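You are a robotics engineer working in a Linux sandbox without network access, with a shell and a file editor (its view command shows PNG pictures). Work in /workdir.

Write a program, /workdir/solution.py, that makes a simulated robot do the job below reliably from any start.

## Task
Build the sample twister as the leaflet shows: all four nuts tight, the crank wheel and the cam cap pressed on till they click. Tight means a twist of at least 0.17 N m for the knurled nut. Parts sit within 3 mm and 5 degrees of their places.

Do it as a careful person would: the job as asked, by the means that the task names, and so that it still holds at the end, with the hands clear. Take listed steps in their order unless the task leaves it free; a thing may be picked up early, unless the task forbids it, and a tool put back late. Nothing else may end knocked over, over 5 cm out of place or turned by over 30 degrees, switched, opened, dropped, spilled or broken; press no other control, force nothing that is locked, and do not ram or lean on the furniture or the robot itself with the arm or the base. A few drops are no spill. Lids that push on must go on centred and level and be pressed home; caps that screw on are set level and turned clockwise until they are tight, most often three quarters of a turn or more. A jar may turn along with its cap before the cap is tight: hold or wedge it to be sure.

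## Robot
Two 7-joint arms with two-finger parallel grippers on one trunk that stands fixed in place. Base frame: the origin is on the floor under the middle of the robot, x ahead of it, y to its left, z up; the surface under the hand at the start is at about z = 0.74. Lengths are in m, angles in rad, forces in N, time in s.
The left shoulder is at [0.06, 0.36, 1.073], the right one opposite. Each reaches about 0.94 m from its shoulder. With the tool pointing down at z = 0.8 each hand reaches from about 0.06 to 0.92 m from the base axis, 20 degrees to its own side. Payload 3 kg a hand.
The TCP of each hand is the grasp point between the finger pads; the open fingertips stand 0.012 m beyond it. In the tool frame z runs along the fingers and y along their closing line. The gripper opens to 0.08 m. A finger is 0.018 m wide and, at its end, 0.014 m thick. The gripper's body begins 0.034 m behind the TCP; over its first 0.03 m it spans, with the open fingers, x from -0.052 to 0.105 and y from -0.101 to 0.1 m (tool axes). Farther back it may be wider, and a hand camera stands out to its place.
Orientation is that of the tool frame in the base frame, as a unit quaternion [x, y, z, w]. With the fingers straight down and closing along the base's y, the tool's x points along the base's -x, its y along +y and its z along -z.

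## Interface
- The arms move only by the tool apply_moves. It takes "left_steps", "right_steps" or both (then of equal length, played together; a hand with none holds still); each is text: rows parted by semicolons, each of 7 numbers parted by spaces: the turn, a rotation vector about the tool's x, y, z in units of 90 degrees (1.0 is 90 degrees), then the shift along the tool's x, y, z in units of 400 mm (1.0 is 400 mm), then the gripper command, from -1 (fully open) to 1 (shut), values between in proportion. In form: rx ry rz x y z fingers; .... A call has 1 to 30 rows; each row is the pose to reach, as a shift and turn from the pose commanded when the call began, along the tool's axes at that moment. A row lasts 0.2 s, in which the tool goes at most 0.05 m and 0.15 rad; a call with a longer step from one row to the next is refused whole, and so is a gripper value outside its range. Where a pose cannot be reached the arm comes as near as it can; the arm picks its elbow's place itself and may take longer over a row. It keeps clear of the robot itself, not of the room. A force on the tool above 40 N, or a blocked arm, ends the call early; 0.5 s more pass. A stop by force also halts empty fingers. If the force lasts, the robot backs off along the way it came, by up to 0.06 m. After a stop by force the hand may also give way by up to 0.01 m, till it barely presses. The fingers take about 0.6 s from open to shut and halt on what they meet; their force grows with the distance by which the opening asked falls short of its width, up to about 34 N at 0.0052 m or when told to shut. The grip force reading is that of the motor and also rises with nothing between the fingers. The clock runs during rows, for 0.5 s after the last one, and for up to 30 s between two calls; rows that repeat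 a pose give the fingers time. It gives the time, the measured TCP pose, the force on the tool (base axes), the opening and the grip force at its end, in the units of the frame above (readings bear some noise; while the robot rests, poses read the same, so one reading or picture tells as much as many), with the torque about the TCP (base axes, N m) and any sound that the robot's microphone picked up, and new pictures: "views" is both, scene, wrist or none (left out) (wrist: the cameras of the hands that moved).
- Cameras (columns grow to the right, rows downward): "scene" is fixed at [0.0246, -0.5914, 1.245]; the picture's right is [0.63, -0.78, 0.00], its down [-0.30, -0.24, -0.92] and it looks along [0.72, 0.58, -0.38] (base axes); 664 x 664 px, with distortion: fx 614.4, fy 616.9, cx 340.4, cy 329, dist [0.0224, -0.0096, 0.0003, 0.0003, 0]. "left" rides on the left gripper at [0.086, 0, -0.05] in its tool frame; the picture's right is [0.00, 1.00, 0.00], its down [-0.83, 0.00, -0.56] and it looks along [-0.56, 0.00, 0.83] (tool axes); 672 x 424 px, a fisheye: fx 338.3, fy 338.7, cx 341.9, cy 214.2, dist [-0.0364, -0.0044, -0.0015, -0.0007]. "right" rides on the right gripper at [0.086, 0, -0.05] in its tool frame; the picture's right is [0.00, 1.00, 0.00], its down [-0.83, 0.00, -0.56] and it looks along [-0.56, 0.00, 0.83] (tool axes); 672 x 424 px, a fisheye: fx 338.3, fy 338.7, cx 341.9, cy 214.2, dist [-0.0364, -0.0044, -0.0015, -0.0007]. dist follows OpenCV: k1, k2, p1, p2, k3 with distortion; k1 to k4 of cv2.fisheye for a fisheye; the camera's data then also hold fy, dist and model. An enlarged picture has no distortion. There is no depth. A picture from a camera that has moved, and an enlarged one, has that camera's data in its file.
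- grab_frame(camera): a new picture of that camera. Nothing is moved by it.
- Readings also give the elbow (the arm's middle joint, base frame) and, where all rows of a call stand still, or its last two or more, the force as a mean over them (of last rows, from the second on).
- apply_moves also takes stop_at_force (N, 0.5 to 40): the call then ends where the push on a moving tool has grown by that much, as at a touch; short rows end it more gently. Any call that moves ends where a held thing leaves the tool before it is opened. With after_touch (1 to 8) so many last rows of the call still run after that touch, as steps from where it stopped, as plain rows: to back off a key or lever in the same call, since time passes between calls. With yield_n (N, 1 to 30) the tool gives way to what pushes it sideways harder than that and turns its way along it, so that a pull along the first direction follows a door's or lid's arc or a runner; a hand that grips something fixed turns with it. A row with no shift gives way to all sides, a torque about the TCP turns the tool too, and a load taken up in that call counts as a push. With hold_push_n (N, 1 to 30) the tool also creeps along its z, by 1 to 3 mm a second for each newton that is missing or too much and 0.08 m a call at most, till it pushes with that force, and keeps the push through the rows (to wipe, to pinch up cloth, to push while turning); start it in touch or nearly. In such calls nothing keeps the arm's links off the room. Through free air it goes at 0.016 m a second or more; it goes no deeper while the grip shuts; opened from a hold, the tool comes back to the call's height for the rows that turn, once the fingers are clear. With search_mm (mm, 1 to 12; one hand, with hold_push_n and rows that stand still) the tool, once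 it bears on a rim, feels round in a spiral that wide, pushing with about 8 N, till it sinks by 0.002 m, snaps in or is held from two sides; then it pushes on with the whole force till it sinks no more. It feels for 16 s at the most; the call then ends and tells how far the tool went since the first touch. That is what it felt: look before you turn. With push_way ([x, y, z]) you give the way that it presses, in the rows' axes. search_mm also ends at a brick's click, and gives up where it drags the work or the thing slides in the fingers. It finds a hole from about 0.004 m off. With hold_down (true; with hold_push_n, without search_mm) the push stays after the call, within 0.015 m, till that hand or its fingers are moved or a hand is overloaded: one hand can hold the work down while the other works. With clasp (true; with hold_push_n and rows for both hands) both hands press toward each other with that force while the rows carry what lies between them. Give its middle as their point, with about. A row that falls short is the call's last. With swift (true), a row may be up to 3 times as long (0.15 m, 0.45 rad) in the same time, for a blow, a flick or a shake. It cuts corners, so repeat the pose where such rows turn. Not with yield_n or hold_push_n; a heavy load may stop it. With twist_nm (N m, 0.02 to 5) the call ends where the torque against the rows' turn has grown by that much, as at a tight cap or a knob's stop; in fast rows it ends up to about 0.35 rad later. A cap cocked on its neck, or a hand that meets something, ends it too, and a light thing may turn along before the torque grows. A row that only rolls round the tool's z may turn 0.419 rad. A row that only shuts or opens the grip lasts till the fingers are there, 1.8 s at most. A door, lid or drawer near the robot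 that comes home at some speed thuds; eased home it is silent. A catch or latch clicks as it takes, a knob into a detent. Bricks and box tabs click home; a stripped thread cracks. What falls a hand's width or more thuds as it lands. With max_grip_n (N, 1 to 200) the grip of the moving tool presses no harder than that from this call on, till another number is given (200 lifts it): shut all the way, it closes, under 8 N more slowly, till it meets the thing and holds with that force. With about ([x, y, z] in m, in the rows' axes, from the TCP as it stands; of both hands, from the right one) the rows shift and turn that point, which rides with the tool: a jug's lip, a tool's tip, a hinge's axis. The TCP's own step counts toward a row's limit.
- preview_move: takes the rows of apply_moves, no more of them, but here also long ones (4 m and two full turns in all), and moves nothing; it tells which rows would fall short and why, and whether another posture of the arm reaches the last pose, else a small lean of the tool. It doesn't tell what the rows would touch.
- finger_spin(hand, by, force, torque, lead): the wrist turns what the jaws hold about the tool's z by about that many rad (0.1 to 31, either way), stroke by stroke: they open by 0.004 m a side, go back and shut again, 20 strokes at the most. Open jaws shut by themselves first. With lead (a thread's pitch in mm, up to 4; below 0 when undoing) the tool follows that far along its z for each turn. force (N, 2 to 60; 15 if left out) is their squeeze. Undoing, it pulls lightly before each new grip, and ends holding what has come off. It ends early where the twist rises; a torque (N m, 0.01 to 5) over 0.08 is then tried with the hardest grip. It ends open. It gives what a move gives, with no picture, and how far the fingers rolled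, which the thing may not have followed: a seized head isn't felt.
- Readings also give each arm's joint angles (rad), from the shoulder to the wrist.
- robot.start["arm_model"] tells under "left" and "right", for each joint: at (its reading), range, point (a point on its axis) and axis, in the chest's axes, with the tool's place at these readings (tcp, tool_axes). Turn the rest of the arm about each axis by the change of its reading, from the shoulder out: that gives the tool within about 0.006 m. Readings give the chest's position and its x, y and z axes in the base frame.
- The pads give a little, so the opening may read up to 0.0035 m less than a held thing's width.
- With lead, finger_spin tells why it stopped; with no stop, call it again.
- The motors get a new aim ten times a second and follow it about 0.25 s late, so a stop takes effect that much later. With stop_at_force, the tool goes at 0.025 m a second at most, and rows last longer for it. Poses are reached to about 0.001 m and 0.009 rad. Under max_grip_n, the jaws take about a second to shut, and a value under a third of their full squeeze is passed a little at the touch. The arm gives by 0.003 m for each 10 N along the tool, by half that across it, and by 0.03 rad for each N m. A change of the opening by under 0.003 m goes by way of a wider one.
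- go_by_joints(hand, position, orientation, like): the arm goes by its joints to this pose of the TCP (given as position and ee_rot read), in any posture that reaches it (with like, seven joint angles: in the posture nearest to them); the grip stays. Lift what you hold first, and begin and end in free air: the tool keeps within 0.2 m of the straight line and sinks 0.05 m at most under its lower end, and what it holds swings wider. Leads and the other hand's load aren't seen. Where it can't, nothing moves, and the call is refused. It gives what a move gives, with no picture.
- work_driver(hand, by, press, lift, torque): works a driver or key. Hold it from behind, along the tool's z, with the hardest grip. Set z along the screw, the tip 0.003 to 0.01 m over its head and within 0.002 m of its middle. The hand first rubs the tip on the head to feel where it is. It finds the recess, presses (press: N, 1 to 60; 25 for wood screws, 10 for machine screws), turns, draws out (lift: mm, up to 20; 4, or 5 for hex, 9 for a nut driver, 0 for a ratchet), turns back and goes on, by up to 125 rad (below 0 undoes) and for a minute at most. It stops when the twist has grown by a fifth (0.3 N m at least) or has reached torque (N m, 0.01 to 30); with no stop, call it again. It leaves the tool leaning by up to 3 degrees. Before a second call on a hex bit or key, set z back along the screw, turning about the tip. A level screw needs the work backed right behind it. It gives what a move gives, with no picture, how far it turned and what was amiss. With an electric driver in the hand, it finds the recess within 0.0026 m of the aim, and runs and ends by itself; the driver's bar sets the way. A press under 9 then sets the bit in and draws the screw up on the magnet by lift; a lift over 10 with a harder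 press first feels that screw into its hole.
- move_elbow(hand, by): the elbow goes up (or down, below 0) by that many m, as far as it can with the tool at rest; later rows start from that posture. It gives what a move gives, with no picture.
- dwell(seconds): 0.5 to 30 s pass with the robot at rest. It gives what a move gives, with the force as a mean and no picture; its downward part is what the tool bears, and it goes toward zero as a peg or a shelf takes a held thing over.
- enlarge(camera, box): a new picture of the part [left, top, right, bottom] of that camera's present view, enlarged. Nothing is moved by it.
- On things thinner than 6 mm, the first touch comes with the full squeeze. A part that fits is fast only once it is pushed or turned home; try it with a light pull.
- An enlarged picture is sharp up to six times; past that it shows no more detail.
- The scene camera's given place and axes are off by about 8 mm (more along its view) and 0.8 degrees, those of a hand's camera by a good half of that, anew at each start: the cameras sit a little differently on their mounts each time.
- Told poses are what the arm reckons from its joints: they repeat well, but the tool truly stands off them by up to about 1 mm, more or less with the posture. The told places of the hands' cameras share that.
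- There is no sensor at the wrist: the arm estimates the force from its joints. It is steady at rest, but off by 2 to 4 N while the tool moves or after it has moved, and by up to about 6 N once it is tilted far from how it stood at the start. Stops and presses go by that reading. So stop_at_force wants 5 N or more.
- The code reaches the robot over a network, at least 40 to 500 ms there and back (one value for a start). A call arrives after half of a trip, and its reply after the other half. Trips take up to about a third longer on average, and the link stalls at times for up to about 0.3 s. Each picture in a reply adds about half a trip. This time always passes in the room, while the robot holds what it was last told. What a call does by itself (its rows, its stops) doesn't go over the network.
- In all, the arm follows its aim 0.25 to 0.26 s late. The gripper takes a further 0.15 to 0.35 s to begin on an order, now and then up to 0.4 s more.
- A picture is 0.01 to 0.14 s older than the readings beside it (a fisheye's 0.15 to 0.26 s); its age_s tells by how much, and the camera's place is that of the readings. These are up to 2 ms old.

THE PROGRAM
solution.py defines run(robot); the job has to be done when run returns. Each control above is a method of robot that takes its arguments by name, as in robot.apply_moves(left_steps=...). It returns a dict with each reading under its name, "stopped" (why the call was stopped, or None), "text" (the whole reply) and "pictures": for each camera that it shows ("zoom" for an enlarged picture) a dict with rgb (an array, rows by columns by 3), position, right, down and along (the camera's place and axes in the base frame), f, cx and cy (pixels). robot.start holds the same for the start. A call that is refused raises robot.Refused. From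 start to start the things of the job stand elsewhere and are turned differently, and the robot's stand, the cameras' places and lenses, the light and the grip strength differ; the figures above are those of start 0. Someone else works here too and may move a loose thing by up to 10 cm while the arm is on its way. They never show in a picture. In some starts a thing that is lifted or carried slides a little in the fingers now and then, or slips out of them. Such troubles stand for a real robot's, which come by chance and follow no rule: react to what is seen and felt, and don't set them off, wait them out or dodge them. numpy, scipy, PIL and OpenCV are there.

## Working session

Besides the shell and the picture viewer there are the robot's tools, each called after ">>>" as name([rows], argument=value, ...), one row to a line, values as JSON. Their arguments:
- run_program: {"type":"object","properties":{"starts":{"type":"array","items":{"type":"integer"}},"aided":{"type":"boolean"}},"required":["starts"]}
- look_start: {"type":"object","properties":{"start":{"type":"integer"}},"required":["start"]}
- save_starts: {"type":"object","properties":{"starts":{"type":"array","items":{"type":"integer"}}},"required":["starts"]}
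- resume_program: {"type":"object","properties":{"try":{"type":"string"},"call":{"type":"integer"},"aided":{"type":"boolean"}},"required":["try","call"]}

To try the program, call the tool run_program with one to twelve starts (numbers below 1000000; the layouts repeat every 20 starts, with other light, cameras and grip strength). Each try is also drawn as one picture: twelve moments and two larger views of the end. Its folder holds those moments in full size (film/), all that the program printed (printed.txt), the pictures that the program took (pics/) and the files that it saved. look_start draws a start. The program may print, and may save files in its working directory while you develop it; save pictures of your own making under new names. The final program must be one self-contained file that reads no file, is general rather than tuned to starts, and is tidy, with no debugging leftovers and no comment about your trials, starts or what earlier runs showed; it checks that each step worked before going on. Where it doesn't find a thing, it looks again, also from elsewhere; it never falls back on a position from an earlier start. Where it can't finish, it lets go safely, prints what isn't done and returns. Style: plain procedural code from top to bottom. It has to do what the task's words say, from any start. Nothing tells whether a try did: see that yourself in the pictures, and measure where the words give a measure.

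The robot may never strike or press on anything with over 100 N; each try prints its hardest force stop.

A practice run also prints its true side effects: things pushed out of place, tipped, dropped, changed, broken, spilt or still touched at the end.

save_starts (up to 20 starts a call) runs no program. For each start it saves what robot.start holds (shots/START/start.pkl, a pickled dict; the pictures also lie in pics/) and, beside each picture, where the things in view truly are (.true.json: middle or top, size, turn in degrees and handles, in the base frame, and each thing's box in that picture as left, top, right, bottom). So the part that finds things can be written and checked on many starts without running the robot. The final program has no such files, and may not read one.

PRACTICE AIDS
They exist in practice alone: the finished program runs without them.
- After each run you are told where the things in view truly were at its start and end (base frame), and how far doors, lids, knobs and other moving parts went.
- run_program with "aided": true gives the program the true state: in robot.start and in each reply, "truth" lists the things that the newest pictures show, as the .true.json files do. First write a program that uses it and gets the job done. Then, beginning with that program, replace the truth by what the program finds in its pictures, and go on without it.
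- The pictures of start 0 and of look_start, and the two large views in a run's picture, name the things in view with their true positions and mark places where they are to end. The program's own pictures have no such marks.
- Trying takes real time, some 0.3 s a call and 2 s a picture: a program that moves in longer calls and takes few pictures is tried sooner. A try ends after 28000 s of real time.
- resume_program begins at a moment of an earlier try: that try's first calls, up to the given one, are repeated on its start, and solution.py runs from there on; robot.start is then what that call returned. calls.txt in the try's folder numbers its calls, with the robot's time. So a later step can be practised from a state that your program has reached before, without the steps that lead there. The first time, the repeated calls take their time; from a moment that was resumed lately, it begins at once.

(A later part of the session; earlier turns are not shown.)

View /workdir/dev/final_searches.png

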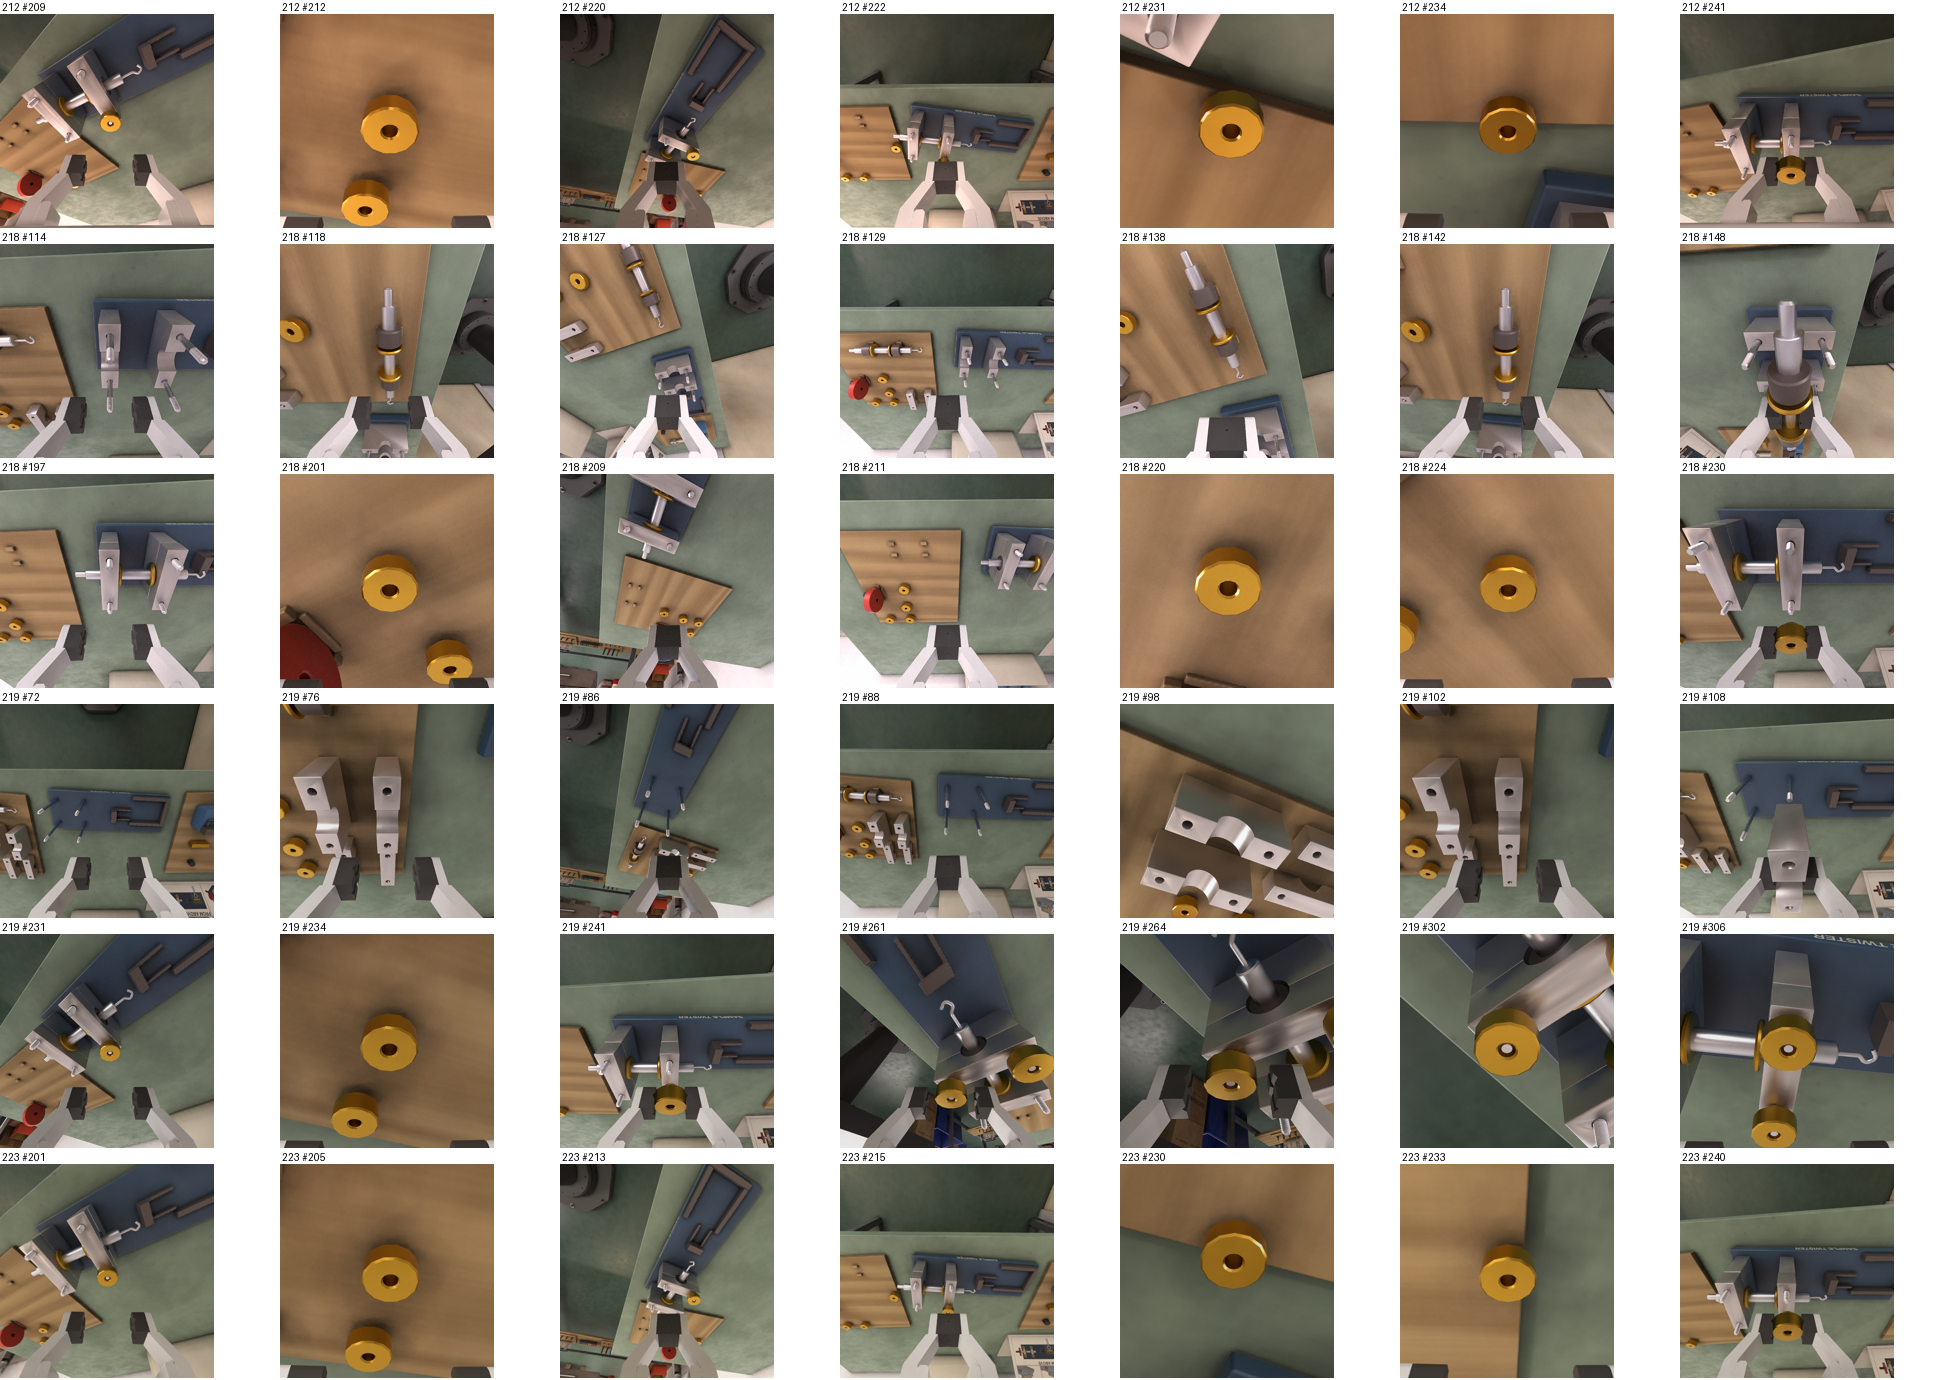

